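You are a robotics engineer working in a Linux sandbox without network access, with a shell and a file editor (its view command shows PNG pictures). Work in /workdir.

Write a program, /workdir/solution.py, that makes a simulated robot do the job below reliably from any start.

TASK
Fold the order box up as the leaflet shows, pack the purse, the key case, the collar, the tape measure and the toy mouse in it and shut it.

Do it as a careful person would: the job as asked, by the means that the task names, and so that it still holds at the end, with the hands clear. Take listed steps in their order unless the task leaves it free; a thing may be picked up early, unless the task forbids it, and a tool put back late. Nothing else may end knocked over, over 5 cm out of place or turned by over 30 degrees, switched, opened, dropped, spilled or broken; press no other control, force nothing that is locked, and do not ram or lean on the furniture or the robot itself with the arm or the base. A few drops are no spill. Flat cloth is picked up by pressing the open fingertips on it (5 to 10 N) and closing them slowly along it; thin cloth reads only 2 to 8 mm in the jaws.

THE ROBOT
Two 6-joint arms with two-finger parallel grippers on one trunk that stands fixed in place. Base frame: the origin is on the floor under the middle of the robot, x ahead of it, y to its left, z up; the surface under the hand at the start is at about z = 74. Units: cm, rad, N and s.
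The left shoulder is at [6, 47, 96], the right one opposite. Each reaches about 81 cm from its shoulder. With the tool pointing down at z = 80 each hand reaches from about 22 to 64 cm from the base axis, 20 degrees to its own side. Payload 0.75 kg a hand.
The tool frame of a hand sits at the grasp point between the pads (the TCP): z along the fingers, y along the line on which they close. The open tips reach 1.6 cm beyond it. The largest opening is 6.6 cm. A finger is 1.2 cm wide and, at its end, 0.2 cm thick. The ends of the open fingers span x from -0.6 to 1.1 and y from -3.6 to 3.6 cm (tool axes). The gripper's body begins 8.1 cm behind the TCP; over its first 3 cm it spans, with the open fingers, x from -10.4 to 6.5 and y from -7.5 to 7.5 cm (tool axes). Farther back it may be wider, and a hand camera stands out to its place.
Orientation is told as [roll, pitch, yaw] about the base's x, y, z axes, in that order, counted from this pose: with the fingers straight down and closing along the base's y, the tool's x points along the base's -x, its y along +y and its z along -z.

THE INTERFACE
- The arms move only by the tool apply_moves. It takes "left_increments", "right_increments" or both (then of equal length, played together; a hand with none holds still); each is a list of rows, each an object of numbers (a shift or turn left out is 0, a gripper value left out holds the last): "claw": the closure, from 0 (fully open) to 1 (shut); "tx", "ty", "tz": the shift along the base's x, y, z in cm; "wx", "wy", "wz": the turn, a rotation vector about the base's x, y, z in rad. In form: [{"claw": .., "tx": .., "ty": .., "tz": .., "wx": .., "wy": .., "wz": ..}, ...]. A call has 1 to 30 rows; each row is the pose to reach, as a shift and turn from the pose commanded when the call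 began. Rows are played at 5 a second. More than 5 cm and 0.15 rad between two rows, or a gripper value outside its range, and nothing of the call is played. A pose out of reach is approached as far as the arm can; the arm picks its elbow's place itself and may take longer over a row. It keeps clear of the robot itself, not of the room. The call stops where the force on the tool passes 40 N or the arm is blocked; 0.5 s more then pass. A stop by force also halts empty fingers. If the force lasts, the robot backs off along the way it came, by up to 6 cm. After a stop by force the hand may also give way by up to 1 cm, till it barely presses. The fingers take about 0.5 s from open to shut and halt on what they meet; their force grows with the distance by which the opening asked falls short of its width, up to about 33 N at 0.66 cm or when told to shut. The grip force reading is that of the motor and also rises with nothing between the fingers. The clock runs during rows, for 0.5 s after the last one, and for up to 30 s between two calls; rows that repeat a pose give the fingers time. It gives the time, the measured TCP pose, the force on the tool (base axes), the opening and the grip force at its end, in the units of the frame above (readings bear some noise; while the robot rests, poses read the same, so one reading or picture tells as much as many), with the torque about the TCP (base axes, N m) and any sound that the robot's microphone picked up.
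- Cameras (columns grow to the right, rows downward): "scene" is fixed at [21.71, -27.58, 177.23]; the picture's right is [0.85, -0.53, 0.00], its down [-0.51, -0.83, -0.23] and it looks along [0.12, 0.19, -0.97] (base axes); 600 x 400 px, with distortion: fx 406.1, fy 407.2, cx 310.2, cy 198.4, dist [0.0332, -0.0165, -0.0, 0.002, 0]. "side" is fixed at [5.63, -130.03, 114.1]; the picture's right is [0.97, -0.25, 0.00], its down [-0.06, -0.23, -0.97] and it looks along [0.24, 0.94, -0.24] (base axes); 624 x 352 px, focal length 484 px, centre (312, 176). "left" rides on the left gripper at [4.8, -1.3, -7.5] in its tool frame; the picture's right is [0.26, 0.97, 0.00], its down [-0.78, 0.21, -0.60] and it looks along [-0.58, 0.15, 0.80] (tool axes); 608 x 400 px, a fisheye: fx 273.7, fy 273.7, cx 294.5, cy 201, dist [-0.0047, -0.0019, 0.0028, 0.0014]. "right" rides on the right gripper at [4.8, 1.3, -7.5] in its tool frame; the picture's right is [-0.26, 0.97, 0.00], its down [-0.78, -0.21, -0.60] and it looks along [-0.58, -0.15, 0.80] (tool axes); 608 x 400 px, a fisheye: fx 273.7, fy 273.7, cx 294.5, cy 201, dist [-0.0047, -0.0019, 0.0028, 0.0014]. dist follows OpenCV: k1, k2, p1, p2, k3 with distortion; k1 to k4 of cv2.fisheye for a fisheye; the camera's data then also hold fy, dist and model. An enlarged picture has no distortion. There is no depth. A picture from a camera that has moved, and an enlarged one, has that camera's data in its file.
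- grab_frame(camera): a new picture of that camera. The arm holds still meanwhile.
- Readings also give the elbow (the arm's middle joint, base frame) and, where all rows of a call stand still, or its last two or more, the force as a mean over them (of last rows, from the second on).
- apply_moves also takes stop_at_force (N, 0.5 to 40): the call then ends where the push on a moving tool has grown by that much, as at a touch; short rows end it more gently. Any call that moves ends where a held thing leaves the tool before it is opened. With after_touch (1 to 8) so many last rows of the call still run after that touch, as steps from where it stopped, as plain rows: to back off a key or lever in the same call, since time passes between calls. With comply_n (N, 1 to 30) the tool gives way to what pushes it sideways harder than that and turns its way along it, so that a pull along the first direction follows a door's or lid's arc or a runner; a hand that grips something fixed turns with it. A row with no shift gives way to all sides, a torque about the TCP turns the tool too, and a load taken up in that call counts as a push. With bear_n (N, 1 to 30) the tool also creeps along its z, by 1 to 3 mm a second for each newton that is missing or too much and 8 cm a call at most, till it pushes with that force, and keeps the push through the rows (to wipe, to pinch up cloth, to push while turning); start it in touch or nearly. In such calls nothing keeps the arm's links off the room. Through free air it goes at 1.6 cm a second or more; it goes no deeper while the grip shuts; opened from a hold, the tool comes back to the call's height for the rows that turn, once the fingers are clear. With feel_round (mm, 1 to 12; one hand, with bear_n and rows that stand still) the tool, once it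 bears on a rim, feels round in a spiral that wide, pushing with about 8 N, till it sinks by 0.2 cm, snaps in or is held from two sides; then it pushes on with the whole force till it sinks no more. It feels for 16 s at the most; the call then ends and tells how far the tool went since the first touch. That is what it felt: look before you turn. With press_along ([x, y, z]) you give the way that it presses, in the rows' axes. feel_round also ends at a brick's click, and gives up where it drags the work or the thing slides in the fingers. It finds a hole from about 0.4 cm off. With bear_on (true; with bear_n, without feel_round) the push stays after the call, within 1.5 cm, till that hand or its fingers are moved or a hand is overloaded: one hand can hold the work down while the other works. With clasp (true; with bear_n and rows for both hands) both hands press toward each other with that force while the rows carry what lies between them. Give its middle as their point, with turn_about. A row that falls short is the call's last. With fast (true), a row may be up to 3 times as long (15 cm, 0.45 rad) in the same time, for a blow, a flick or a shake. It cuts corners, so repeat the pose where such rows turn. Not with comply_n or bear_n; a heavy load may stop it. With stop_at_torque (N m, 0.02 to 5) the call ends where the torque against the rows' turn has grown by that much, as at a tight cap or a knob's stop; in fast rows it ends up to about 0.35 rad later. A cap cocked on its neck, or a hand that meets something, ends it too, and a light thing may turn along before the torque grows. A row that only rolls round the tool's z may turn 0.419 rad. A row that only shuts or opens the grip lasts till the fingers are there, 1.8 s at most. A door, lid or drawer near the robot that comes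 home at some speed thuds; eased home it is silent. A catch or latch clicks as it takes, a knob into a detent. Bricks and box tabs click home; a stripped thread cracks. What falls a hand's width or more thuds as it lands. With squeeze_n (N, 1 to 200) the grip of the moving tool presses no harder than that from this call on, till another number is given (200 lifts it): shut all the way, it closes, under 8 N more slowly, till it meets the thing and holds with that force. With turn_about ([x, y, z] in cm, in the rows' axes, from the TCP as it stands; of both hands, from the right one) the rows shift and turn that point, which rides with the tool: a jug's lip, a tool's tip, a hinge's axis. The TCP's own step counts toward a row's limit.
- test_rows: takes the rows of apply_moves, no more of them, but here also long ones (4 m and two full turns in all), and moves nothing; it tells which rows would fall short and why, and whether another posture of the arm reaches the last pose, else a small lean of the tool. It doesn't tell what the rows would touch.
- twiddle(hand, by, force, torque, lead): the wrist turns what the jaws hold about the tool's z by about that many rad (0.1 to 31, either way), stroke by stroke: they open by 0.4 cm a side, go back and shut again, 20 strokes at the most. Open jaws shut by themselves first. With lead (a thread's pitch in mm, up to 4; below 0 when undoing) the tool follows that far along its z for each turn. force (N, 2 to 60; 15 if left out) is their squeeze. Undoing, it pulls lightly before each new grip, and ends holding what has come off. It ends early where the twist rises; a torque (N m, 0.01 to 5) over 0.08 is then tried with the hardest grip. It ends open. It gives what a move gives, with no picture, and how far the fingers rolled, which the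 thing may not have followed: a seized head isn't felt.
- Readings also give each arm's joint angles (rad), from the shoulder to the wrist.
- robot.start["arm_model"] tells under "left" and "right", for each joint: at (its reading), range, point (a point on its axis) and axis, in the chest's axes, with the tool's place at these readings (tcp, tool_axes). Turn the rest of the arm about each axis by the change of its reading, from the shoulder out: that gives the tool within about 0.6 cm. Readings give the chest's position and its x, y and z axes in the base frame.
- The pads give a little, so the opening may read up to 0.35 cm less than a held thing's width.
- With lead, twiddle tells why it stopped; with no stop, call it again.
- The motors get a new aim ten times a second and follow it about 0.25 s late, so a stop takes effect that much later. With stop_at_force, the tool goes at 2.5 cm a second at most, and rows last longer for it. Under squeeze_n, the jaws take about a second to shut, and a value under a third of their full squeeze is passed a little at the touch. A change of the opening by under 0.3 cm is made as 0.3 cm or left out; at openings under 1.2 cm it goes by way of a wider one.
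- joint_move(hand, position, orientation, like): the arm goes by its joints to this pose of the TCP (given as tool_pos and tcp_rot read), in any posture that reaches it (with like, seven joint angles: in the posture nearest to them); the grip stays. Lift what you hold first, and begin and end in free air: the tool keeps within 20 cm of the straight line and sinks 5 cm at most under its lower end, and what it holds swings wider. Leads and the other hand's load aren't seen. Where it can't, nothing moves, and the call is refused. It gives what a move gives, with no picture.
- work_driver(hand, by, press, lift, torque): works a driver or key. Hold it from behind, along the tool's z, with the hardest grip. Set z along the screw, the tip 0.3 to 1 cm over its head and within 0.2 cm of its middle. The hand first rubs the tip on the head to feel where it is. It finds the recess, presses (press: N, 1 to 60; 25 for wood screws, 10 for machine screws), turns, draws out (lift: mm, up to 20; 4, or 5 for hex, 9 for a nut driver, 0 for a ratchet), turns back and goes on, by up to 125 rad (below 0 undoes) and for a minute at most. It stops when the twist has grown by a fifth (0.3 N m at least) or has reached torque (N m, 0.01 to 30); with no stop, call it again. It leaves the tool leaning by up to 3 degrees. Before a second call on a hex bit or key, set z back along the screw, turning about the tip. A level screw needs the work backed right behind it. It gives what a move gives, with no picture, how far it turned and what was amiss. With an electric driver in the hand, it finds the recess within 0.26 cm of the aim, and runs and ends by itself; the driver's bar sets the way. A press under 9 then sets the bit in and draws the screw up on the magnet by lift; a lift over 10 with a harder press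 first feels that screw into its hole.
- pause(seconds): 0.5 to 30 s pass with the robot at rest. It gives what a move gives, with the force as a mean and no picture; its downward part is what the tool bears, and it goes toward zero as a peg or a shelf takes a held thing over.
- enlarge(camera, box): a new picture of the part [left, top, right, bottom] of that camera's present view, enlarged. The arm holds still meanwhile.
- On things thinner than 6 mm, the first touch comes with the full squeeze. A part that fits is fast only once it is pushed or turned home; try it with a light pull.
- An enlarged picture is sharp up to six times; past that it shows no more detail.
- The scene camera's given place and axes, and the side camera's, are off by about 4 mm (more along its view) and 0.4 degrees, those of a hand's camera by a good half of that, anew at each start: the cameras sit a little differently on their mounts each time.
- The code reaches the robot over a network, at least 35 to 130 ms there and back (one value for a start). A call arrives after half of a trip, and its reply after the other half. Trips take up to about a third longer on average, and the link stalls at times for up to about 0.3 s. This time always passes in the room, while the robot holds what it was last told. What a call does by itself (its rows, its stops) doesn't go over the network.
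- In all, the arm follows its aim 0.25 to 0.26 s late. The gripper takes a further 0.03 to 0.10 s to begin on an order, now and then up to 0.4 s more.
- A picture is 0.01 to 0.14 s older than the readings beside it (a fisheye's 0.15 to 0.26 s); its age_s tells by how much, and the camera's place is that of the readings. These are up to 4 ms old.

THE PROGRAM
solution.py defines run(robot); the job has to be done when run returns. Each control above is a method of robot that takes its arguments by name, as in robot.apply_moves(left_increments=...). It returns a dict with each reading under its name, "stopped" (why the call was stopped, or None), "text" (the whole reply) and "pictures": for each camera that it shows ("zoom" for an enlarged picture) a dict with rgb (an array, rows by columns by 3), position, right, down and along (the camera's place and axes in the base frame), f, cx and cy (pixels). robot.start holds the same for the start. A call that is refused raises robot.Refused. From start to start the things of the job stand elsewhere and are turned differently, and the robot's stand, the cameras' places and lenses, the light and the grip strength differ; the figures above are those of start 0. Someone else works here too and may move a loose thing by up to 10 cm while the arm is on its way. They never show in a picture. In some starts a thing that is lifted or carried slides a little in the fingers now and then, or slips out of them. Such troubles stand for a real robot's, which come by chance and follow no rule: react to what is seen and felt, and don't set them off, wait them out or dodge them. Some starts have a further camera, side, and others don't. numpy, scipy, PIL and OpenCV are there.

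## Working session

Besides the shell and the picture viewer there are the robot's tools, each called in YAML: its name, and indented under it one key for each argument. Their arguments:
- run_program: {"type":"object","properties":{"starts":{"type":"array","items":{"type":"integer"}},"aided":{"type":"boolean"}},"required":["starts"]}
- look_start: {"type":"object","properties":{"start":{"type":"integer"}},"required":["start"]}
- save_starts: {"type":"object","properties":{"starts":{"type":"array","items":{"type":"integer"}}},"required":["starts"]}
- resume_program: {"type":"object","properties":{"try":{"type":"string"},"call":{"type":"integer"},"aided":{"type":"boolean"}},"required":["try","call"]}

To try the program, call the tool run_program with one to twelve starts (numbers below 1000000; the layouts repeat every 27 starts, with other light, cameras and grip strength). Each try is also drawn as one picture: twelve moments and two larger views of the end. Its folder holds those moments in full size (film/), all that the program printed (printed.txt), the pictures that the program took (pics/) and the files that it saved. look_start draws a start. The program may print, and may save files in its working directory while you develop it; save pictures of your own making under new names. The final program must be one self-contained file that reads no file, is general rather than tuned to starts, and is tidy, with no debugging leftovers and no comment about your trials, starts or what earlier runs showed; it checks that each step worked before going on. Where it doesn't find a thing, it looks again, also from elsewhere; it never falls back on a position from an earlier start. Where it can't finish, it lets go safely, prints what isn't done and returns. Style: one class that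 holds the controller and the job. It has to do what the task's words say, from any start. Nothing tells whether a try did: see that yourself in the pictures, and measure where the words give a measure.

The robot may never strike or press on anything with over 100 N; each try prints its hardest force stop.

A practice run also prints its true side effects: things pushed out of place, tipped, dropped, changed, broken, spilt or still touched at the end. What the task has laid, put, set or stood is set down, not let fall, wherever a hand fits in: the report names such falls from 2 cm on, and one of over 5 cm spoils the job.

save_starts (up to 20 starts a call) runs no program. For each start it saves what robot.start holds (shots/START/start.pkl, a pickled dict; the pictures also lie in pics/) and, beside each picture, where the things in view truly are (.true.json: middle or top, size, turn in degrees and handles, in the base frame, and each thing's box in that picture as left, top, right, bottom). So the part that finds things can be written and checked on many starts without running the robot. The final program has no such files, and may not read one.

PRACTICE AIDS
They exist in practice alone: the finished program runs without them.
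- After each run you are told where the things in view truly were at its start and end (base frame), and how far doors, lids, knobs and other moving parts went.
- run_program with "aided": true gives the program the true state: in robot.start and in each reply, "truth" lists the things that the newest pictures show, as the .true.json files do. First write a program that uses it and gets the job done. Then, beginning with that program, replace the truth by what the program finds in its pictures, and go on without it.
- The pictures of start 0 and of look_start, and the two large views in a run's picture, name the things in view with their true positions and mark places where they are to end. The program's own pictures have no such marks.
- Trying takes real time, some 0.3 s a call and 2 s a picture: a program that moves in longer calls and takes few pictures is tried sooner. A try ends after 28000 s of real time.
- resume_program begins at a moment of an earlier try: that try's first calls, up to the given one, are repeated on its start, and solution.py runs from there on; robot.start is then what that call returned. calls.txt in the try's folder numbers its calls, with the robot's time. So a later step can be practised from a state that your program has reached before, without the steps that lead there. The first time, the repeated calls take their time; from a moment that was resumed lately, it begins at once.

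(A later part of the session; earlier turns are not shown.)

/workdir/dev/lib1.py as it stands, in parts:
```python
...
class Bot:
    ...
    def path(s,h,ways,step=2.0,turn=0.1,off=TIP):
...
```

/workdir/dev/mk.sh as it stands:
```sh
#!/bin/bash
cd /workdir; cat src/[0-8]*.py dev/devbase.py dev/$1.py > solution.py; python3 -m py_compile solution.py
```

```bash
cd /workdir; python3 - <<'E'
import glob,os
for r in ('121_start163','121_start166','121_start165'):
    fs=sorted(glob.glob(f'runs/{r}/pics/*.png'),key=lambda f:int(os.path.basename(f).split('_')[0]))
    print(r,len(fs),' '.join(os.path.basename(f)[:-4] for f in fs if not f.endswith('zoom.png')))
E
grep -n -v 'apply_moves\|enlarge\|grab_frame\|pause' runs/121_start166/calls.txt | head -30;  grep -n -v 'apply_moves\|enlarge\|grab_frame\|pause' runs/121_start165/calls.txt | head; cat dev/devbase.py
```

```text
121_start163 187 000_scene 000_left 000_right 000_side 005_scene 009_left 011_left 014_left 016_left 019_left 021_left 025_scene 028_right 031_right 033_right 036_right 038_right 041_right 093_scene 100_left 118_left 275_right 310_right 360_right 370_right 379_right 389_right 404_left 414_left 451_left 481_right 490_right 500_right 517_right 525_right 533_left 544_left 560_left 577_left 593_left 604_left 619_left 629_left 639_left 649_left 660_left 670_left 680_left 690_left
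121_start166 139 000_scene 000_left 000_right 000_side 005_scene 008_left 011_left 013_left 016_left 019_left 021_left 025_scene 028_right 031_right 033_right 036_right 039_right 041_right 093_scene 234_right 269_right 296_right 379_right 389_right 399_right 425_left 434_left 474_left 504_right 513_right 523_right 540_right 548_right 556_left 573_left 589_left 606_left 622_left 633_left
121_start165 147 000_scene 000_left 000_right 000_side 005_scene 009_left 011_left 014_left 016_left 019_left 021_left 025_scene 028_right 031_right 033_right 036_right 038_right 041_right 088_scene 094_left 111_left 128_left 157_scene 268_right 292_right 372_right 432_right 442_right 451_right 461_right 476_left 485_left 525_left 566_right 576_right 585_right 602_right 610_right 618_left 635_left 651_left 668_left 684_left 734_left
1:1 0.8 s joint_move
2:2 1.7 s joint_move
361:361 758.3 s joint_move
362:362 759.1 s joint_move
417:417 886.8 s joint_move
426:426 904.8 s joint_move
1:1 0.8 s joint_move
2:2 1.6 s joint_move
466:466 991.4 s joint_move
475:475 1009.4 s joint_move
491:491 1030.2 s joint_move
492:492 1031.0 s joint_move

import pickle
np.set_printoptions(precision=2, suppress=True, linewidth=170)
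class Counting:
    """robot proxy that counts calls and keeps the truth"""
    def __init__(s, robot, n=0, truth=None):
        s._r=robot; s.n=n; s.truth=truth or {}; s.start=robot.start; s.Refused=robot.Refused; s._note(robot.start)
    def _note(s,r):
        for t in r.get('truth',[]): s.truth[t['name']]=dict(t,n=s.n)
    def __getattr__(s,k):
        f=getattr(s._r,k)
        def call(**kw):
            r=f(**kw); s.n+=1; s._note(r)
            if k=='apply_moves':
                odd=[l for l in r['text'].split('\n') if l and not l.startswith(('left_','right_','chest','time','stops so far','left joints','right joints'))]
                if odd: print('NOTE',s.n,odd)
            return r
        return call
class Dev(BoxJob):
    carrying=False
    def save(s,tag):
        st={k:v for k,v in vars(s).items() if k not in('robot','reply')}
        pickle.dump((st,s.robot.n,s.robot.truth),open(f'st_{tag}.pkl','wb')); print('SAVED',tag,'call',s.robot.n,'t',s.reply['time'])
    @classmethod
    def load(c,robot,run,tag):
        st,n,truth=pickle.load(open(f'/workdir/runs/{run}/st_{tag}.pkl','rb'))
        s=c.__new__(c); s.__dict__.update(st); s.robot=Counting(robot,n,truth); s.reply=robot.start
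        for h,a in s.arms.items():
            if not hasattr(a,'last'): s.settle(h)
            if not hasattr(a,'lost'): a.lost=False
            if not hasattr(a,'parked'): a.parked=False
        for k,v in dict(folds=dict.fromkeys(PANELS,0.),holder=None,standing=False,leaflet=60.).items(): s.__dict__.setdefault(k,v)
        return s
    def tf(s):
        return ' '.join(''.join(w[0] for w in k[10:].split()).upper()+str(round(v['now']))+('?' if v.get('n',0)<s.robot.n-1 else '') for k,v in sorted(s.robot.truth.items(),key=lambda kv:kv[0].split()[-1]) if 'now' in v and abs(v['now'])>1.5 and (not getattr(s,'only',0) or any(w in k for w in s.only)))
    def see(s,tag='',P=None,cam='side',half=16,both=0):
        if both:
            s.overhead(s.at(0,-8,5),22)
        c=s.__dict__.get('side') if cam=='side' else None
        P=s.at(0,0,2) if P is None else P
        if c is None: s.overhead(P,half)
        else:
            size=np.array(c.image.shape[1::-1],float); h=size*min(.5,c.fx*half/np.linalg.norm(P-c.position)/size[1])
            m=np.clip(project(c,P),h,size-h); s.robot.enlarge(camera='side',box=np.r_[m-h,m+h].round().astype(int).tolist())
        t=s.robot.truth.get('order box',{})
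        print(tag,t.get('centre'),round(t.get('yaw',0)%360-180),t.get('tilt'),s.tf(),s.wall())
    def wall(s):
        T=s.robot.truth; l=T.get('order box lid')
        if not l or l.get('n',0)<s.robot.n-1: return ''
        d=(np.array(l['centre'])-T['order box']['centre'])@turn(np.radians(T['order box']['yaw']-180)*UP); B=np.radians(l['now'])
        return 'A%.0f'%np.degrees(np.arctan2(d[2],-d[1]-8.45)-np.arctan2(8.05*np.sin(B),5.55+8.05*np.cos(B)))
    def true_pose(s):
        if getattr(s,'dry',0): return
        s.overhead(s.at(0,-10),28); T=s.robot.truth; c=np.array(T['order box']['centre'][:2]); d=c-T['order box lid']['centre'][:2] if abs(T['order box back wall']['now'])<3 else None
        yaw=np.radians(T['order box']['yaw']%360-180) if d is None else np.arctan2(-d[0],d[1]); b=s.box; s.box=np.r_[c,yaw]; print('true pose',s.box*[1,1,57.3],'off',(s.box-b)*[1,1,57.3],s.tf())
    def peek(s,h,tag,edge,outer):
        if getattr(s,'dry',0) or not getattr(s,'verbose',0): return
        s.overhead(s.at(*edge),9); o,i=s.local(s.tip(h,outer)),s.local(s.tip(h,-outer)); k=int(abs(edge[1])>15 and abs(edge[0])<9)
        n={(1,0):['left side'],(-1,0):['right side'],(1,1):['left lid wing'],(-1,1):['right lid wing']}[(np.sign(edge[0]),int(edge[1]<-15))] if not k else ['wall top','inner wall'] if edge[1]>0 else ['lid flap']
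        print(f'  {tag:6s}',[s.robot.truth['order box '+m]['now'] for m in n],f'O {o[k]:.2f} {o[2]:.2f} I {i[k]:.2f} {i[2]:.2f} w {s.reply[h+"_grip_width"]:.2f} g {s.reply[h+"_grip_force"]:.1f} F {np.linalg.norm(s.reply[h+"_ft_force"]):.0f}')
    def show(s,h,tag='',finger=0):
        print(tag,h[0],'tip',s.local(s.tip(h,finger)),'err',s.local(s.tip(h,finger))-s.local(s.aim(h,finger)),'F',np.array(s.reply[h+'_ft_force']),'w',s.reply[h+'_grip_width'],s.reply.get(h+'_grip_force'))
def fresh(robot):
    j=Dev(Counting(robot))
    if 'side' in robot.start['pictures']: j.side=j.camera(robot.start['pictures']['side'])
    return j
SHORT={'inner wall':'inner wall','wall top':'wall top','front wall':'front wall','back wall':'back wall','lid':'lid','flap':'lid flap'}
for _a,_b in (('far','left'),('near','right')): SHORT.update({_a+' wall':_b+' side',_a+' front ear':_b+' front ear',_a+' back ear':_b+' back ear',_a+' wing':_b+' lid wing'})
def _look(s):
    BoxJob.look(s); T=s.robot.truth; t=T.get('order box')
    s.__dict__.setdefault('looks',0); s.looks+=1
    if not t: print('look',s.robot.n,s.box*[1,1,57.3],s.quality[:2],{k:round(v) for k,v in s.seen.items() if abs(v)>2}); return
    e=s.box[:2]-t['centre'][:2]; s.__dict__.setdefault('gauge',e)
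    ab=lambda k:''.join(w[0] for w in k.split()).upper()+('g' if 'wing' in k else '')
    out=[]
    for k,n in SHORT.items():
        v=T.get('order box '+n,{}); now=v.get('now',0)
        if (abs(now)>2 or s.folds[k]) and not (s.__dict__.setdefault('told',{}).get(k,(99,))[0]-now)**2<4: out.append(f"{ab(k)}{now:.0f}{'?' if v.get('n',0)<s.robot.n else ''}/{s.seen[k]:.0f}"); s.told[k]=(now,)
    print(f'look {s.robot.n} t{s.reply["time"]:.0f}',s.box*[1,1,57.3],'err',e-s.gauge,f'{(np.degrees(s.box[2])-t["yaw"])%360-180:.1f} q{s.quality[1]}/{s.quality[0]}',*out)
Dev.look=_look
_see=Dev.see; Dev.see=lambda s,*a,**k:_see(s,*a,**k) if getattr(s,'verbose',0) else None
_show=Dev.show; Dev.show=lambda s,*a,**k:_show(s,*a,**k) if getattr(s,'verbose',0) else None
STAGES=('prepare','clear_room','start_creases','raise_sides','turn_ears','lock_front','ready_lid','raise_back','pack','close')
def stages(j,first='prepare',last='close'):
    for k in STAGES[STAGES.index(first):STAGES.index(last)+1]:
        print('==',k)
        try: getattr(j,k)()
        except Trouble as e: print('FAILED',k,e); return
        j.save(k)
def _snap(s,hand):
    c=BoxJob.snap(s,hand); c.truth={k:s.robot.truth['order box '+n]['now'] for k,n in SHORT.items() if s.robot.truth.get('order box '+n,{}).get('n')==s.robot.n}; return c
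Dev.snap=_snap
def _judge(s,cam,names,settings,slack=0):
    before=dict(s.folds); BoxJob.judge(s,cam,names,settings,slack); tr=getattr(cam,'truth',{})
    s.__dict__.setdefault('judged',0); s.judged+=1
    c=SimpleNamespace(**{**vars(cam),'image':cam.image.round().astype(np.uint8)})
    pickle.dump((c,s.box,s.table,before,names,list(settings),s.white),open(f'jd_{s.judged:02d}.pkl','wb'))
    print('JUDGE',s.judged,names[0],'est',[s.folds[k] for k in names],'true',[tr.get(k) for k in names])
    if getattr(s,'cheat',0) and any(k in tr for k in names):
        s.folds.update(zip(names,min(settings,key=lambda x:sum(abs(a-tr[k]) for a,k in zip(x,names) if k in tr))))
    s.save(f'j{s.judged}')
Dev.judge=_judge; Dev.merge=0; Dev.clicks=0
def _watch(s,name,way,tag):
    if not getattr(s,'verbose',0): return
    s.wait(.6); s.snap(way.hand); s.see(tag,way.tip,half=5); t=s.robot.truth[name]
    print('   ',tag,'true',t['centre'],t.get('yaw'),'est',s.goods[name],'tip',s.tip(way.hand),'aim',way.tip,'w',s.width(way.hand))
Dev.watch=_watch
```

View /workdir/runs/121_start166/film.png

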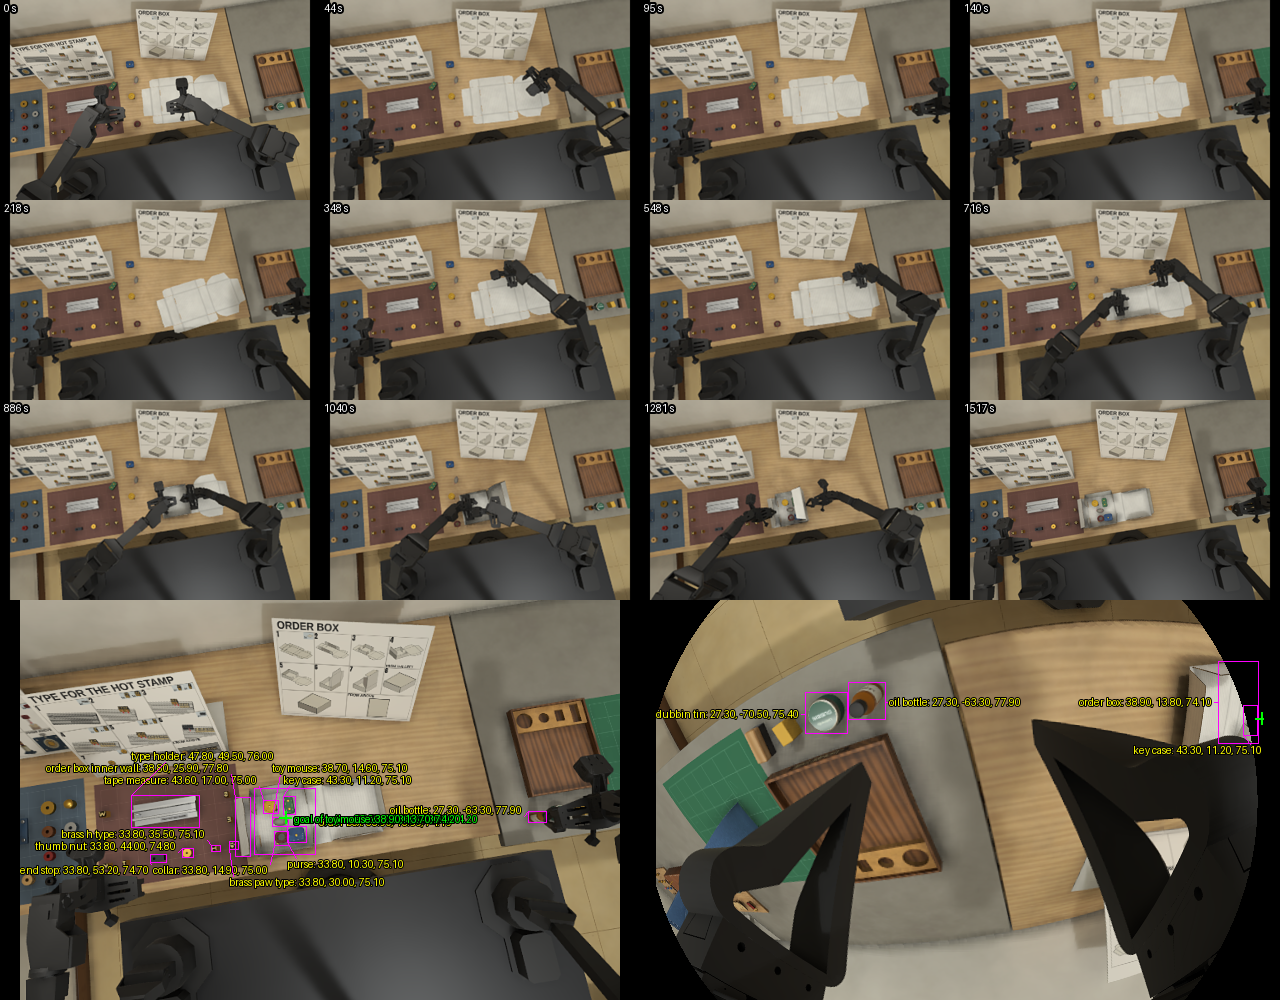

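```bash
cd /workdir; ls runs/121_start166/pics | grep png | sort -n | sed -n 55,140p | tr '\n' ' '; sed -n 355,365p runs/121_start166/calls.txt | tr '\n' ';';  sed -n 405,430p runs/121_start166/calls.txt | tr '\n' ';'; echo; sed -n 590,700p runs/121_start166/calls.txt | tr '\n' ';'
```

```text
366_zoom.png 367_zoom.png 379_right.png 381_zoom.png 389_right.png 391_zoom.png 399_right.png 401_zoom.png 413_zoom.png 414_zoom.png 425_left.png 427_zoom.png 434_left.png 436_zoom.png 439_zoom.png 440_zoom.png 441_zoom.png 442_zoom.png 443_zoom.png 444_zoom.png 474_left.png 476_zoom.png 480_zoom.png 481_zoom.png 482_zoom.png 483_zoom.png 484_zoom.png 485_zoom.png 493_zoom.png 504_right.png 506_zoom.png 513_right.png 516_zoom.png 523_right.png 525_zoom.png 540_right.png 542_zoom.png 548_right.png 550_zoom.png 553_zoom.png 554_zoom.png 556_left.png 568_zoom.png 569_zoom.png 570_zoom.png 571_zoom.png 573_left.png 584_zoom.png 585_zoom.png 586_zoom.png 587_zoom.png 589_left.png 601_zoom.png 602_zoom.png 603_zoom.png 604_zoom.png 606_left.png 617_zoom.png 618_zoom.png 619_zoom.png 620_zoom.png 622_left.png 630_zoom.png 631_zoom.png 633_left.png 644_zoom.png 645_zoom.png 646_zoom.png 647_zoom.png 648_zoom.png 649_zoom.png 650_zoom.png 651_zoom.png 652_zoom.png 653_zoom.png 654_zoom.png 655_zoom.png 680_zoom.png 681_zoom.png 706_zoom.png 707_zoom.png 732_zoom.png 733_zoom.png 758_zoom.png 759_zoom.png 355 745.2 s apply_moves;356 750.6 s apply_moves;357 753.6 s apply_moves;358 754.6 s apply_moves;359 755.6 s apply_moves;360 757.4 s apply_moves;361 758.3 s joint_move;362 759.1 s joint_move;363 763.1 s apply_moves;364 763.2 s enlarge;365 763.4 s enlarge;405 865.8 s apply_moves;406 867.2 s apply_moves;407 869.0 s apply_moves;408 870.8 s apply_moves;409 873.6 s apply_moves;410 877.2 s apply_moves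;411 878.0 s apply_moves;412 878.8 s apply_moves;413 880.1 s apply_moves;414 882.3 s apply_moves;415 883.3 s apply_moves;416 885.9 s apply_moves;417 886.8 s joint_move;418 890.4 s apply_moves;419 891.4 s apply_moves;420 893.2 s apply_moves;421 896.2 s apply_moves;422 896.3 s grab_frame;423 900.9 s apply_moves;424 901.0 s enlarge;425 904.0 s apply_moves;426 904.8 s joint_move;427 909.2 s apply_moves;428 909.3 s enlarge;429 909.5 s enlarge;430 909.7 s enlarge;
590 1249.1 s enlarge;591 1249.6 s enlarge;592 1249.9 s enlarge;593 1250.4 s enlarge;594 1250.6 s enlarge;595 1251.1 s enlarge;596 1251.3 s enlarge;597 1251.7 s enlarge;598 1256.4 s apply_moves;599 1257.6 s apply_moves;600 1259.2 s apply_moves;601 1262.0 s apply_moves;602 1263.6 s apply_moves;603 1268.8 s apply_moves;604 1271.4 s apply_moves;605 1274.2 s apply_moves;606 1276.2 s apply_moves;607 1279.7 s apply_moves;608 1280.9 s apply_moves;609 1283.1 s apply_moves;610 1284.5 s apply_moves;611 1285.9 s apply_moves;612 1287.9 s apply_moves;613 1289.9 s apply_moves;614 1291.9 s apply_moves;615 1294.3 s apply_moves;616 1297.3 s apply_moves;617 1307.9 s pause;618 1310.3 s apply_moves;619 1312.9 s apply_moves;620 1317.2 s apply_moves;621 1317.3 s enlarge;622 1317.6 s enlarge;623 1322.7 s apply_moves;624 1323.9 s apply_moves;625 1325.5 s apply_moves;626 1328.3 s apply_moves;627 1329.9 s apply_moves;628 1335.1 s apply_moves;629 1337.9 s apply_moves;630 1340.7 s apply_moves;631 1342.7 s apply_moves;632 1346.1 s apply_moves;633 1347.3 s apply_moves;634 1349.5 s apply_moves;635 1350.9 s apply_moves;636 1352.3 s apply_moves;637 1354.3 s apply_moves;638 1356.3 s apply_moves;639 1358.3 s apply_moves;640 1360.8 s apply_moves;641 1363.8 s apply_moves;642 1374.4 s pause;643 1376.8 s apply_moves;644 1379.4 s apply_moves;645 1383.6 s apply_moves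;646 1383.7 s enlarge;647 1384.1 s enlarge;648 1388.9 s apply_moves;649 1390.1 s apply_moves;650 1391.7 s apply_moves;651 1394.8 s apply_moves;652 1396.4 s apply_moves;653 1401.6 s apply_moves;654 1404.2 s apply_moves;655 1407.0 s apply_moves;656 1409.0 s apply_moves;657 1412.6 s apply_moves;658 1413.8 s apply_moves;659 1416.1 s apply_moves;660 1417.5 s apply_moves;661 1418.8 s apply_moves;662 1421.1 s apply_moves;663 1423.1 s apply_moves;664 1425.1 s apply_moves;665 1427.5 s apply_moves;666 1430.5 s apply_moves;667 1441.1 s pause;668 1443.5 s apply_moves;669 1446.1 s apply_moves;670 1450.4 s apply_moves;671 1450.5 s enlarge;672 1450.8 s enlarge;673 1455.7 s apply_moves;674 1456.9 s apply_moves;675 1458.7 s apply_moves;676 1461.7 s apply_moves;677 1463.3 s apply_moves;678 1468.5 s apply_moves;679 1471.1 s apply_moves;680 1473.9 s apply_moves;681 1475.9 s apply_moves;682 1479.3 s apply_moves;683 1480.3 s apply_moves;684 1482.5 s apply_moves;685 1484.0 s apply_moves;686 1485.3 s apply_moves;687 1487.4 s apply_moves;688 1489.4 s apply_moves;689 1491.4 s apply_moves;690 1493.8 s apply_moves;691 1496.8 s apply_moves;692 1507.4 s pause;693 1509.8 s apply_moves;694 1512.4 s apply_moves;695 1516.8 s apply_moves;696 1517.0 s enlarge;697 1517.4 s enlarge;
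```

```bash
cd /workdir; python3 dev/mont.py runs/121_start166 4 .66 pics/436_zoom.png pics/444_zoom.png pics/474_left.png pics/476_zoom.png pics/493_zoom.png pics/550_zoom.png pics/654_zoom.png pics/655_zoom.png pics/680_zoom.png pics/706_zoom.png pics/732_zoom.png pics/758_zoom.png film/10_1281s.png film/08_886s.png pics/425_left.png pics/413_zoom.png
```

```text
runs/121_start166 16
```

View /workdir/dev/v.png

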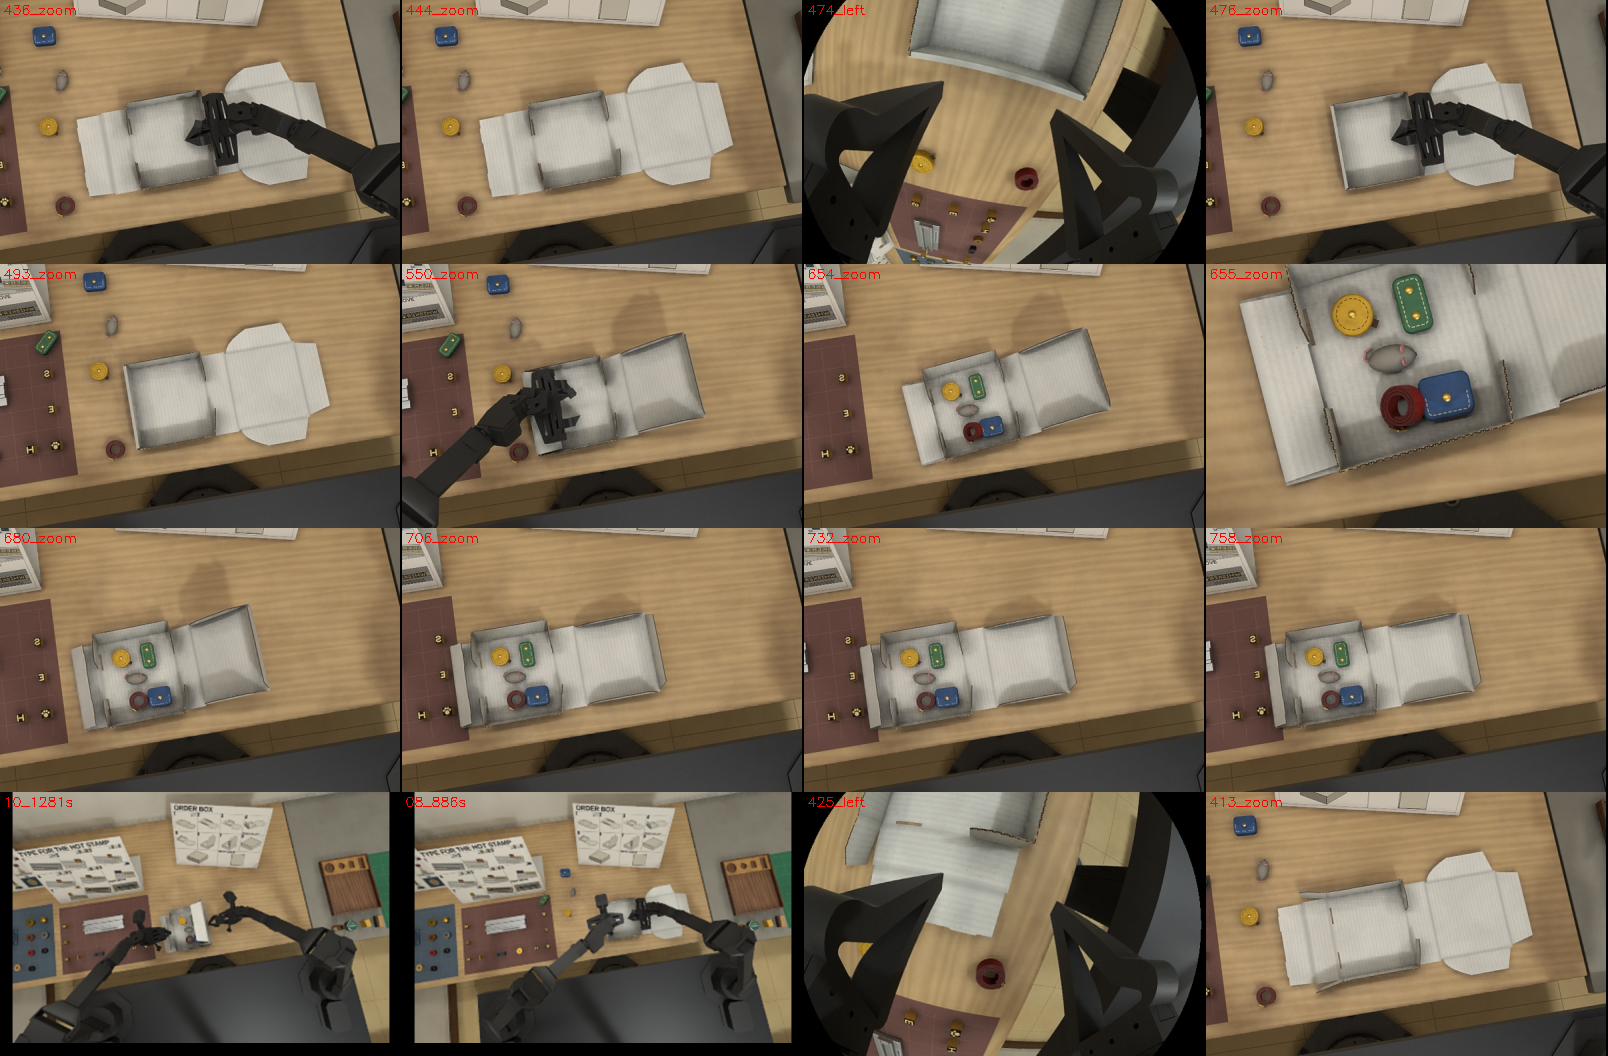

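```bash
cd /workdir; python3 dev/mont.py runs/121_start166 4 .66 pics/485_zoom.png pics/493_zoom.png pics/504_right.png pics/506_zoom.png pics/513_right.png pics/516_zoom.png pics/523_right.png pics/525_zoom.png pics/540_right.png pics/542_zoom.png pics/548_right.png pics/553_zoom.png; sed -n 395,404p runs/121_start166/calls.txt | tr '\n' ';'; sed -n 430,500p runs/121_start166/calls.txt | tr '\n' ';'
```

```text
runs/121_start166 12
395 840.9 s apply_moves;396 842.3 s apply_moves;397 844.1 s apply_moves;398 847.5 s apply_moves;399 848.7 s apply_moves;400 854.6 s apply_moves;401 857.2 s pause;402 859.4 s apply_moves;403 861.0 s apply_moves;404 864.2 s apply_moves;430 909.7 s enlarge;431 909.9 s enlarge;432 910.0 s enlarge;433 910.1 s enlarge;434 915.4 s apply_moves;435 916.8 s apply_moves;436 918.0 s apply_moves;437 918.8 s apply_moves;438 923.0 s apply_moves;439 925.2 s apply_moves;440 929.7 s apply_moves;441 929.8 s enlarge;442 934.6 s apply_moves;443 936.0 s apply_moves;444 937.8 s apply_moves;445 941.6 s apply_moves;446 943.0 s apply_moves;447 948.0 s apply_moves;448 949.0 s apply_moves;449 954.6 s pause;450 958.2 s apply_moves;451 958.3 s grab_frame;452 962.3 s apply_moves;453 962.4 s enlarge;454 967.4 s apply_moves;455 968.8 s apply_moves;456 973.4 s apply_moves;457 974.4 s apply_moves;458 980.0 s pause;459 983.6 s apply_moves;460 983.7 s grab_frame;461 987.5 s apply_moves;462 987.6 s enlarge;463 991.5 s apply_moves;464 992.9 s apply_moves;465 997.1 s apply_moves;466 998.1 s apply_moves;467 1001.7 s pause;468 1005.3 s apply_moves;469 1005.4 s grab_frame;470 1008.8 s apply_moves;471 1008.9 s enlarge;472 1012.2 s apply_moves;473 1016.7 s apply_moves;474 1020.9 s apply_moves;475 1022.1 s apply_moves;476 1023.9 s apply_moves;477 1027.7 s apply_moves;478 1029.3 s apply_moves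;479 1032.7 s apply_moves;480 1036.7 s apply_moves;481 1040.3 s pause;482 1042.9 s apply_moves;483 1044.7 s apply_moves;484 1045.7 s apply_moves;485 1045.8 s grab_frame;486 1050.0 s apply_moves;487 1050.1 s enlarge;488 1055.2 s apply_moves;489 1057.6 s apply_moves;490 1061.9 s apply_moves;491 1070.5 s pause;492 1074.1 s apply_moves;493 1074.2 s grab_frame;494 1078.6 s apply_moves;495 1078.7 s enlarge;496 1081.8 s apply_moves;497 1086.0 s apply_moves;498 1086.1 s enlarge;499 1086.5 s enlarge;500 1091.9 s apply_moves;
```

View /workdir/dev/v.png

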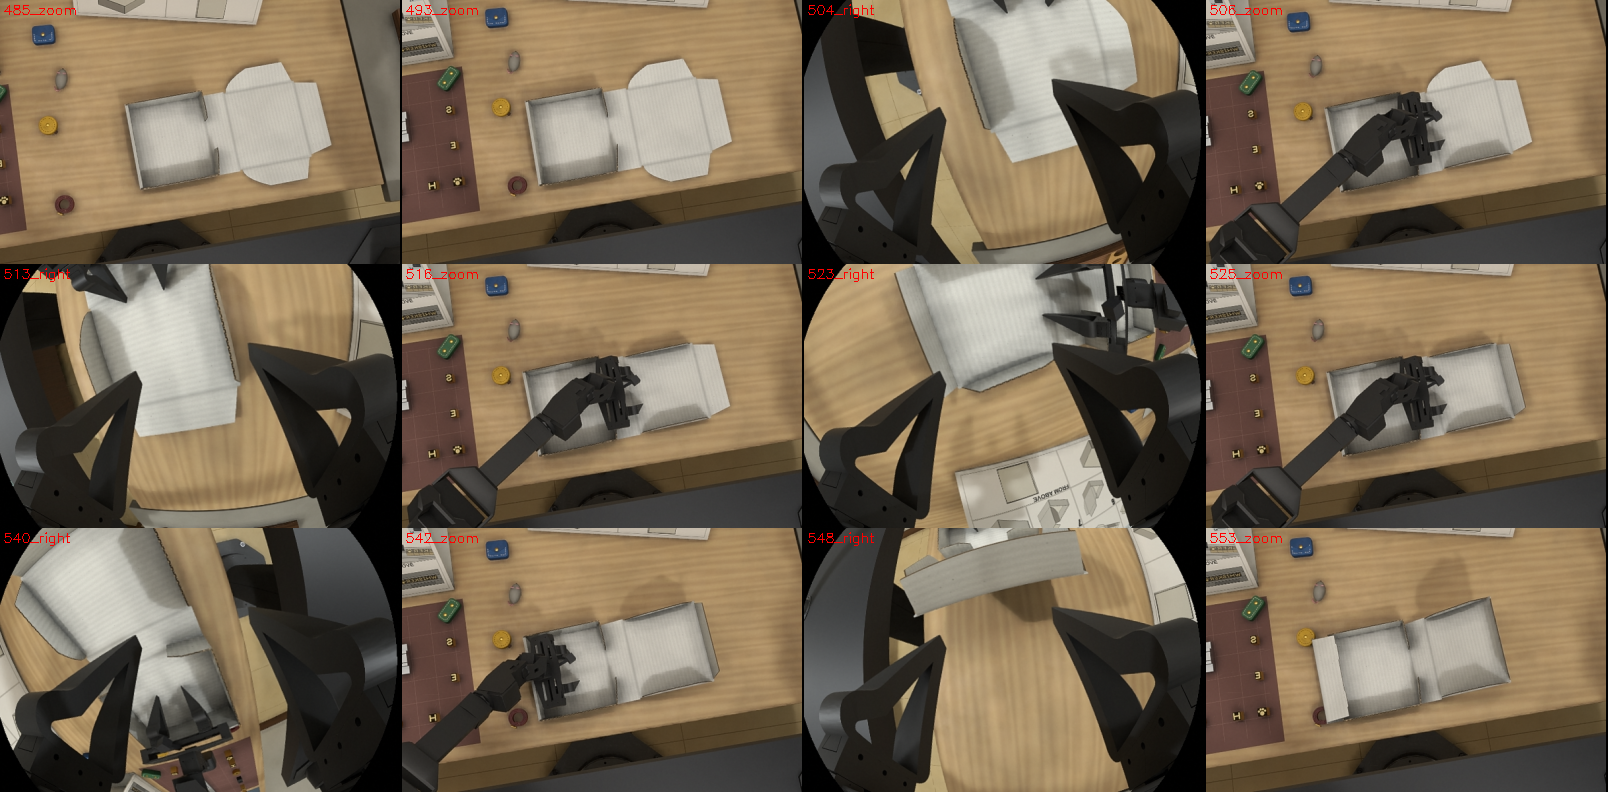

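```bash
cd /workdir; cat dev/x10.py; echo ---; cat dev/x11.py; echo ---; cat dev/ref.txt; echo ---; cat dev/x8.py; echo ---; cat dev/lib.py; echo; head -c 1500 runs/121_start166/calls.txt | tail -c 300
```

```text
import contextlib
def run(robot):
    with open('log.txt','w',buffering=1) as f, contextlib.redirect_stdout(f):
        j=fresh(robot); j.cheat=0
        stages(j,last='prepare')
---
def begin(robot,packed=True):
    j=Dev.load(robot,open('/workdir/dev/ref.txt').read().strip(),'prepare'); j.take(robot.start); j.verbose=1
    for h,a in j.arms.items():
        p=j.forward(a,a.read); a.command,a.origin,a.lost,a.opening=a.read.copy(),(p.tcp,p.tool),True,j.width(h); j.settle(h); a.parked=False
    j.park('left','right')
    j.standing=True; j.box=np.array([38.8,4.8,0])
    for k in j.folds: j.folds[k]=0 if k in('base','lid') else 95 if 'wing' in k else 65 if k=='flap' else 34 if k=='back wall' else 90
    j.look()
    if packed:
        for n,g in GOODS.items(): j.goods[n][:2]=j.at(*g.slot)[:2]
    j.only=('lid','top','inner','back wall')
    return j
def run(robot):
    j=begin(robot); j.see('begin',j.at(0,0,6),half=14,both=1)
    try: j.shut()
    except Trouble as e: print(e); j.see('stop',j.at(0,0,6),half=11,both=1); j.snap('left'); j.snap('right')
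def run(robot):
    j=begin(robot); j.box[1]-=.4; j.table+=.15; j.only=('lid','top')
    try: j.shut()
    except Trouble as e: print(e); j.see('stop',j.at(0,0,6),half=11,both=1); j.snap('left'); j.snap('right')
def run(robot):
    j=Dev.load(robot,open('/workdir/dev/ref.txt').read().strip(),'prepare'); j.take(robot.start); j.verbose=1
    for h,a in j.arms.items():
        p=j.forward(a,a.read); a.command,a.origin,a.lost,a.opening=a.read.copy(),(p.tcp,p.tool),True,j.width(h); j.settle(h); a.parked=False
    j.park('left','right')
    j.standing=True; j.box=np.array([38.72,5.37,0]); j.only=('lid','back wall')
    for k in j.folds: j.folds[k]=0 if k in('base','lid') else 95 if 'wing' in k else 65 if k=='flap' else 34 if k=='back wall' else 90
    names=('back wall', 'lid', 'flap')
    cam = j.overhead(j.at(0, -7), 30)
    j.judge(cam, names, [(wall, lid, 70) for wall in range(24, 67, 6) for lid in range(6, 49, 6)])
    j.look(); j.see('begin',j.at(0,0,6),half=16,both=1)
    try: j.shut()
    except Trouble as e: print(e); j.see('stop',j.at(0,0,6),half=14,both=1)
---
111_start140
---
import contextlib
def run(robot):
    with open('log.txt','w',buffering=1) as f, contextlib.redirect_stdout(f):
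        j=fresh(robot); j.cheat=0
        stages(j,last='turn_ears')
        j.verbose=1; j.only=('front wall','top','inner')
        stages(j,'lock_front','lock_front')
---
import json,glob,numpy as np,cv2,sys,pickle,os
sys.dont_write_bytecode=True
exec(''.join(open(f).read() for f in sorted(glob.glob('/workdir/src/[0-8]*.py')))+open('/workdir/dev/devbase.py').read())
class Nothing:
    start={}; Refused=RuntimeError
def state(run,tag='a'):
    return Dev.load(Nothing(),run,tag)
def data(run):
    D=pickle.load(open(f'/workdir/runs/{run}/data.pkl','rb'))
    for k,c in D.items():
        if hasattr(c,'image'): c.image=c.image.astype(np.float32)
    return D
NAMES=('purse','key case','collar','tape measure','toy mouse')
def zoomcam(j,f):
    m=json.load(open(f[:-4]+'.json')); m['rgb']=cv2.imread(f)[...,::-1]
    c=j.camera(m); c.hand=None; c.given=(c.position,c.axes); return nudged(c,j.scene_error)
def zoom_after(run,j,cam):
    fs=sorted(glob.glob(f'/workdir/runs/{run}/pics/*.png'),key=lambda f:int(os.path.basename(f).split('_')[0]))
    for i,f in enumerate(fs):
        if f.endswith(cam.hand+'.png'):
            im=cv2.GaussianBlur(cv2.imread(f)[...,::-1].astype(np.float32),(0,0),.6)
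            if np.abs(im-cam.image).mean()<.6: break
    k=i+1
    while k+1<len(fs) and not fs[k+1].endswith(('left.png','right.png')) and not fs[k].endswith('zoom.png'): k+=1
    return fs[k]
def overlay(j,cam,scale=2):
    im=cv2.resize(cam.image[...,::-1].astype(np.uint8),None,fx=scale,fy=scale,interpolation=cv2.INTER_CUBIC)
    for p in project(cam,j.rim(j.panels())[0]): cv2.circle(im,tuple(int(x) for x in ((p+.5)*scale-.5).round()),1,(255,100,0),-1)
    found,px,out=j.edges(cam,j.panels(),4)
    for p in px: cv2.circle(im,tuple(int(x) for x in ((p+.5)*scale-.5).round()),1,(0,0,255),-1)
    return im

s apply_moves
58 113.8 s apply_moves
59 115.2 s apply_moves
60 116.8 s apply_moves
61 118.8 s apply_moves
62 121.6 s apply_moves
63 123.0 s apply_moves
64 124.6 s apply_moves
65 126.6 s apply_moves
66 128.6 s apply_moves
67 130.0 s apply_moves
68 131.6 s apply_moves
69 133.8 s apply_moves
70 134.8 s
```

```bash
cd /workdir; python3 dev/mont.py runs/121_start163 4 .66 pics/593_left.png pics/604_left.png pics/619_left.png pics/591_zoom.png pics/602_zoom.png pics/612_zoom.png pics/617_zoom.png pics/627_zoom.png;  ls runs/121_start163/pics | grep png | sort -n | sed -n 100,150p | tr '\n' ' '
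```

```text
runs/121_start163 7
530_zoom.png 531_zoom.png 533_left.png 541_zoom.png 542_zoom.png 544_left.png 555_zoom.png 556_zoom.png 557_zoom.png 558_zoom.png 560_left.png 572_zoom.png 573_zoom.png 574_zoom.png 575_zoom.png 577_left.png 588_zoom.png 589_zoom.png 590_zoom.png 591_zoom.png 593_left.png 600_zoom.png 601_zoom.png 604_left.png 611_zoom.png 612_zoom.png 613_zoom.png 614_zoom.png 615_zoom.png 616_zoom.png 617_zoom.png 619_left.png 621_zoom.png 622_zoom.png 623_zoom.png 624_zoom.png 625_zoom.png 626_zoom.png 627_zoom.png 629_left.png 631_zoom.png 632_zoom.png 633_zoom.png 634_zoom.png 635_zoom.png 636_zoom.png 637_zoom.png 639_left.png 641_zoom.png 642_zoom.png 643_zoom.png 
```

View /workdir/dev/v.png

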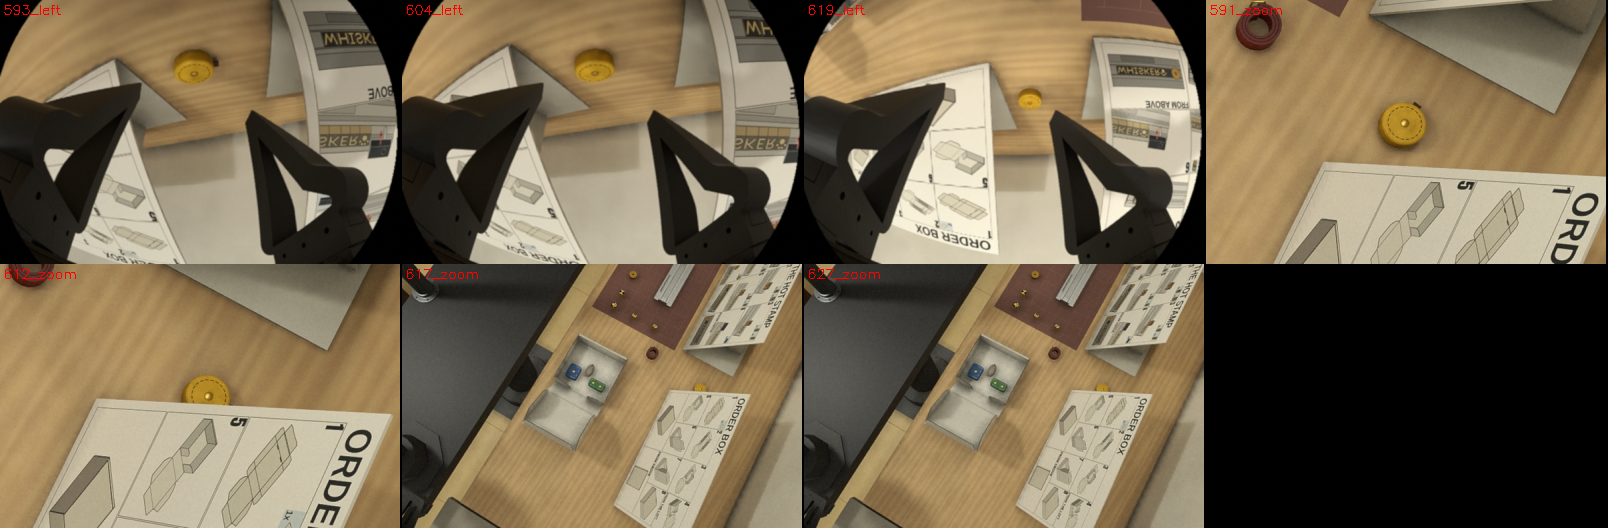

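```bash
cd /workdir; dev/mk.sh x10
```

```text
(no output)
```

run_program:
  starts: [163,166]
  aided: true

```text
start 163: the program ran to its end; ended at 141 s after 75 calls; force stops 0; side effects: none; picture: runs/122_start163/film.png
truly, at the start (base frame, cm): order box middle [41.8, -13.6, 74.1], turned 172.0 degrees; purse middle [39.9, 24.5, 74.9], turned 84.0 degrees; order box inside top [41.8, -13.7, 74.2], turned 172.0 degrees; key case middle [36.7, 15.0, 74.9], turned -86.0 degrees; collar middle [45.4, 12.2, 74.8], turned 109.0 degrees; tape measure middle [69.5, 20.0, 74.8], turned 81.0 degrees; toy mouse middle [56.5, 14.2, 74.9], turned 86.0 degrees; order box right front ear middle [31.7, -0.9, 74.1], turned to -0.0 degrees (shut 90.0, open 0.0); order box right side middle [30.1, -12.0, 74.1], turned to 0.0 degrees (shut 90.0, open 0.0); order box front wall middle [43.4, -2.5, 74.1], turned to -0.0 degrees (shut 90.0, open 0.0); brass paw type middle [33.8, 30.0, 75.1], turned -90.0 degrees; order box wall top middle [43.8, 0.4, 74.1], turned to -0.0 degrees (shut 90.0, open 0.0); brass e type middle [41.8, 30.0, 75.1], turned -90.0 degrees; order box inner wall middle [44.2, 3.2, 74.1], turned to -0.0 degrees (shut 90.0, open 0.0); brass h type middle [33.8, 35.5, 75.1], turned -90.0 degrees; order box right back ear middle [28.6, -23.0, 74.1], turned to 0.0 degrees (shut 90.0, open 0.0)
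truly, at the end (base frame, cm): order box middle [41.4, -13.7, 74.1], turned 172.0 degrees; purse middle [39.9, 24.5, 74.9], turned 84.0 degrees; order box inside top [41.4, -13.8, 74.2], turned 172.0 degrees; key case middle [36.7, 15.0, 74.9], turned -86.0 degrees; collar middle [45.4, 12.2, 74.8], turned 109.0 degrees; tape measure middle [69.5, 20.0, 74.8], turned 81.0 degrees; toy mouse middle [56.5, 14.2, 74.9], turned 86.0 degrees; oil bottle middle [27.3, -63.3, 77.9], turned -90.0 degrees; thumb nut middle [33.8, 44.0, 74.8], turned -90.0 degrees; end stop middle [33.8, 53.2, 74.7], turned -90.0 degrees; brass h type middle [33.8, 35.5, 75.1], turned -90.0 degrees; order box lid flap middle [37.0, -45.7, 74.1], turned to 0.0 degrees (shut 90.0, open 0.0); dubbin tin middle [27.3, -70.5, 75.4], turned -90.0 degrees; brass paw type middle [33.8, 30.0, 75.1], turned -90.0 degrees; order box right lid wing middle [27.6, -34.4, 74.1], turned to 0.0 degrees (shut 90.0, open 0.0); order box lid middle [38.4, -35.4, 74.1], turned to -0.0 degrees (shut 90.0, open 0.0)
truly, parts that move: order box right front ear turns from 90 (shut) to 0 (open) degrees: -0 at the start, -0 to 0.1 on the way, 0.1 at the end; order box right side turns from 90 (shut) to 0 (open) degrees: 0 at the start, 0 to 0 on the way, 0 at the end; order box front wall turns from 90 (shut) to 0 (open) degrees: -0 at the start, -0.2 to -0 on the way, 0 at the end; order box wall top turns from 90 (shut) to 0 (open) degrees: -0 at the start, -0.1 to -0 on the way, -0.1 at the end; order box inner wall turns from 90 (shut) to 0 (open) degrees: -0 at the start, -0 to 0.2 on the way, 0.1 at the end; order box right back ear turns from 90 (shut) to 0 (open) degrees: 0 at the start, 0 to 0.1 on the way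, 0.1 at the end; order box lid flap turns from 90 (shut) to 0 (open) degrees: 0 at the start, 0 to 0 on the way, 0 at the end; order box right lid wing turns from 90 (shut) to 0 (open) degrees: 0 at the start, 0 to 0 on the way, 0 at the end

start 166: the program ran to its end; ended at 142 s after 75 calls; force stops 0; side effects: none; picture: runs/122_start166/film.png
truly, at the start (base frame, cm): order box middle [42.6, -7.2, 74.1], turned 177.0 degrees; purse middle [69.6, 16.9, 74.9], turned -94.0 degrees; order box inside top [42.6, -7.3, 74.2], turned 177.0 degrees; key case middle [57.1, 29.5, 74.9], turned 137.0 degrees; collar middle [30.9, 17.5, 74.8], turned 144.0 degrees; tape measure middle [48.4, 18.5, 74.8], turned -140.0 degrees; toy mouse middle [58.8, 14.4, 74.9], turned -17.0 degrees; order box right side middle [30.8, -6.6, 74.1], turned to 0.0 degrees (shut 90.0, open 0.0); order box right back ear middle [30.3, -17.7, 74.1], turned to 0.0 degrees (shut 90.0, open 0.0); order box back wall middle [42.0, -18.4, 74.1], turned to -0.0 degrees (shut 90.0, open 0.0); order box right front ear middle [31.4, 4.5, 74.1], turned to -0.0 degrees (shut 90.0, open 0.0); order box front wall middle [43.2, 4.0, 74.1], turned to -0.0 degrees (shut 90.0, open 0.0); brass paw type middle [33.8, 30.0, 75.1], turned -90.0 degrees; brass e type middle [41.8, 30.0, 75.1], turned -90.0 degrees; order box wall top middle [43.3, 6.9, 74.1], turned to -0.0 degrees (shut 90.0, open 0.0); brass h type middle [33.8, 35.5, 75.1], turned -90.0 degrees
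truly, at the end (base frame, cm): order box middle [42.1, -7.2, 74.1], turned 177.0 degrees; purse middle [69.6, 16.9, 74.9], turned -94.0 degrees; order box inside top [42.1, -7.3, 74.2], turned 177.0 degrees; key case middle [57.1, 29.5, 74.9], turned 137.0 degrees; collar middle [30.9, 17.5, 74.8], turned 144.0 degrees; tape measure middle [48.4, 18.5, 74.8], turned -140.0 degrees; toy mouse middle [58.8, 14.4, 74.9], turned -17.0 degrees; oil bottle middle [27.3, -63.3, 77.9], turned -90.0 degrees; thumb nut middle [33.8, 44.0, 74.8], turned -90.0 degrees; end stop middle [33.8, 53.2, 74.7], turned -90.0 degrees; brass h type middle [33.8, 35.5, 75.1], turned -90.0 degrees; brass paw type middle [33.8, 30.0, 75.1], turned -90.0 degrees; dubbin tin middle [27.3, -70.5, 75.4], turned -90.0 degrees; order box lid flap middle [40.5, -39.5, 74.1], turned to 0.1 degrees (shut 90.0, open 0.0); type holder middle [47.8, 49.5, 76.0], turned -90.0 degrees; brass e type middle [41.8, 30.0, 75.1], turned -90.0 degrees
truly, parts that move: order box right side turns from 90 (shut) to 0 (open) degrees: 0 at the start, 0 to 0 on the way, 0 at the end; order box right back ear turns from 90 (shut) to 0 (open) degrees: 0 at the start, 0 to 0.1 on the way, 0.1 at the end; order box back wall turns from 90 (shut) to 0 (open) degrees: -0 at the start, -0 to 0.1 on the way, 0 at the end; order box right front ear turns from 90 (shut) to 0 (open) degrees: -0 at the start, -0 to 0.1 on the way, 0.1 at the end; order box front wall turns from 90 (shut) to 0 (open) degrees: -0 at the start, -0.1 to 0.1 on the way, 0 at the end; order box wall top turns from 90 (shut) to 0 (open) degrees: -0 at the start, -0.2 to -0 on the way, -0.1 at the end; order box lid flap turns from 90 (shut) to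 0 (open) degrees: 0 at the start, 0 to 0.1 on the way, 0.1 at the end; order box inner wall turns from 90 (shut) to 0 (open) degrees: -0 at the start, -0 to 0.3 on the way, 0.1 at the end
```

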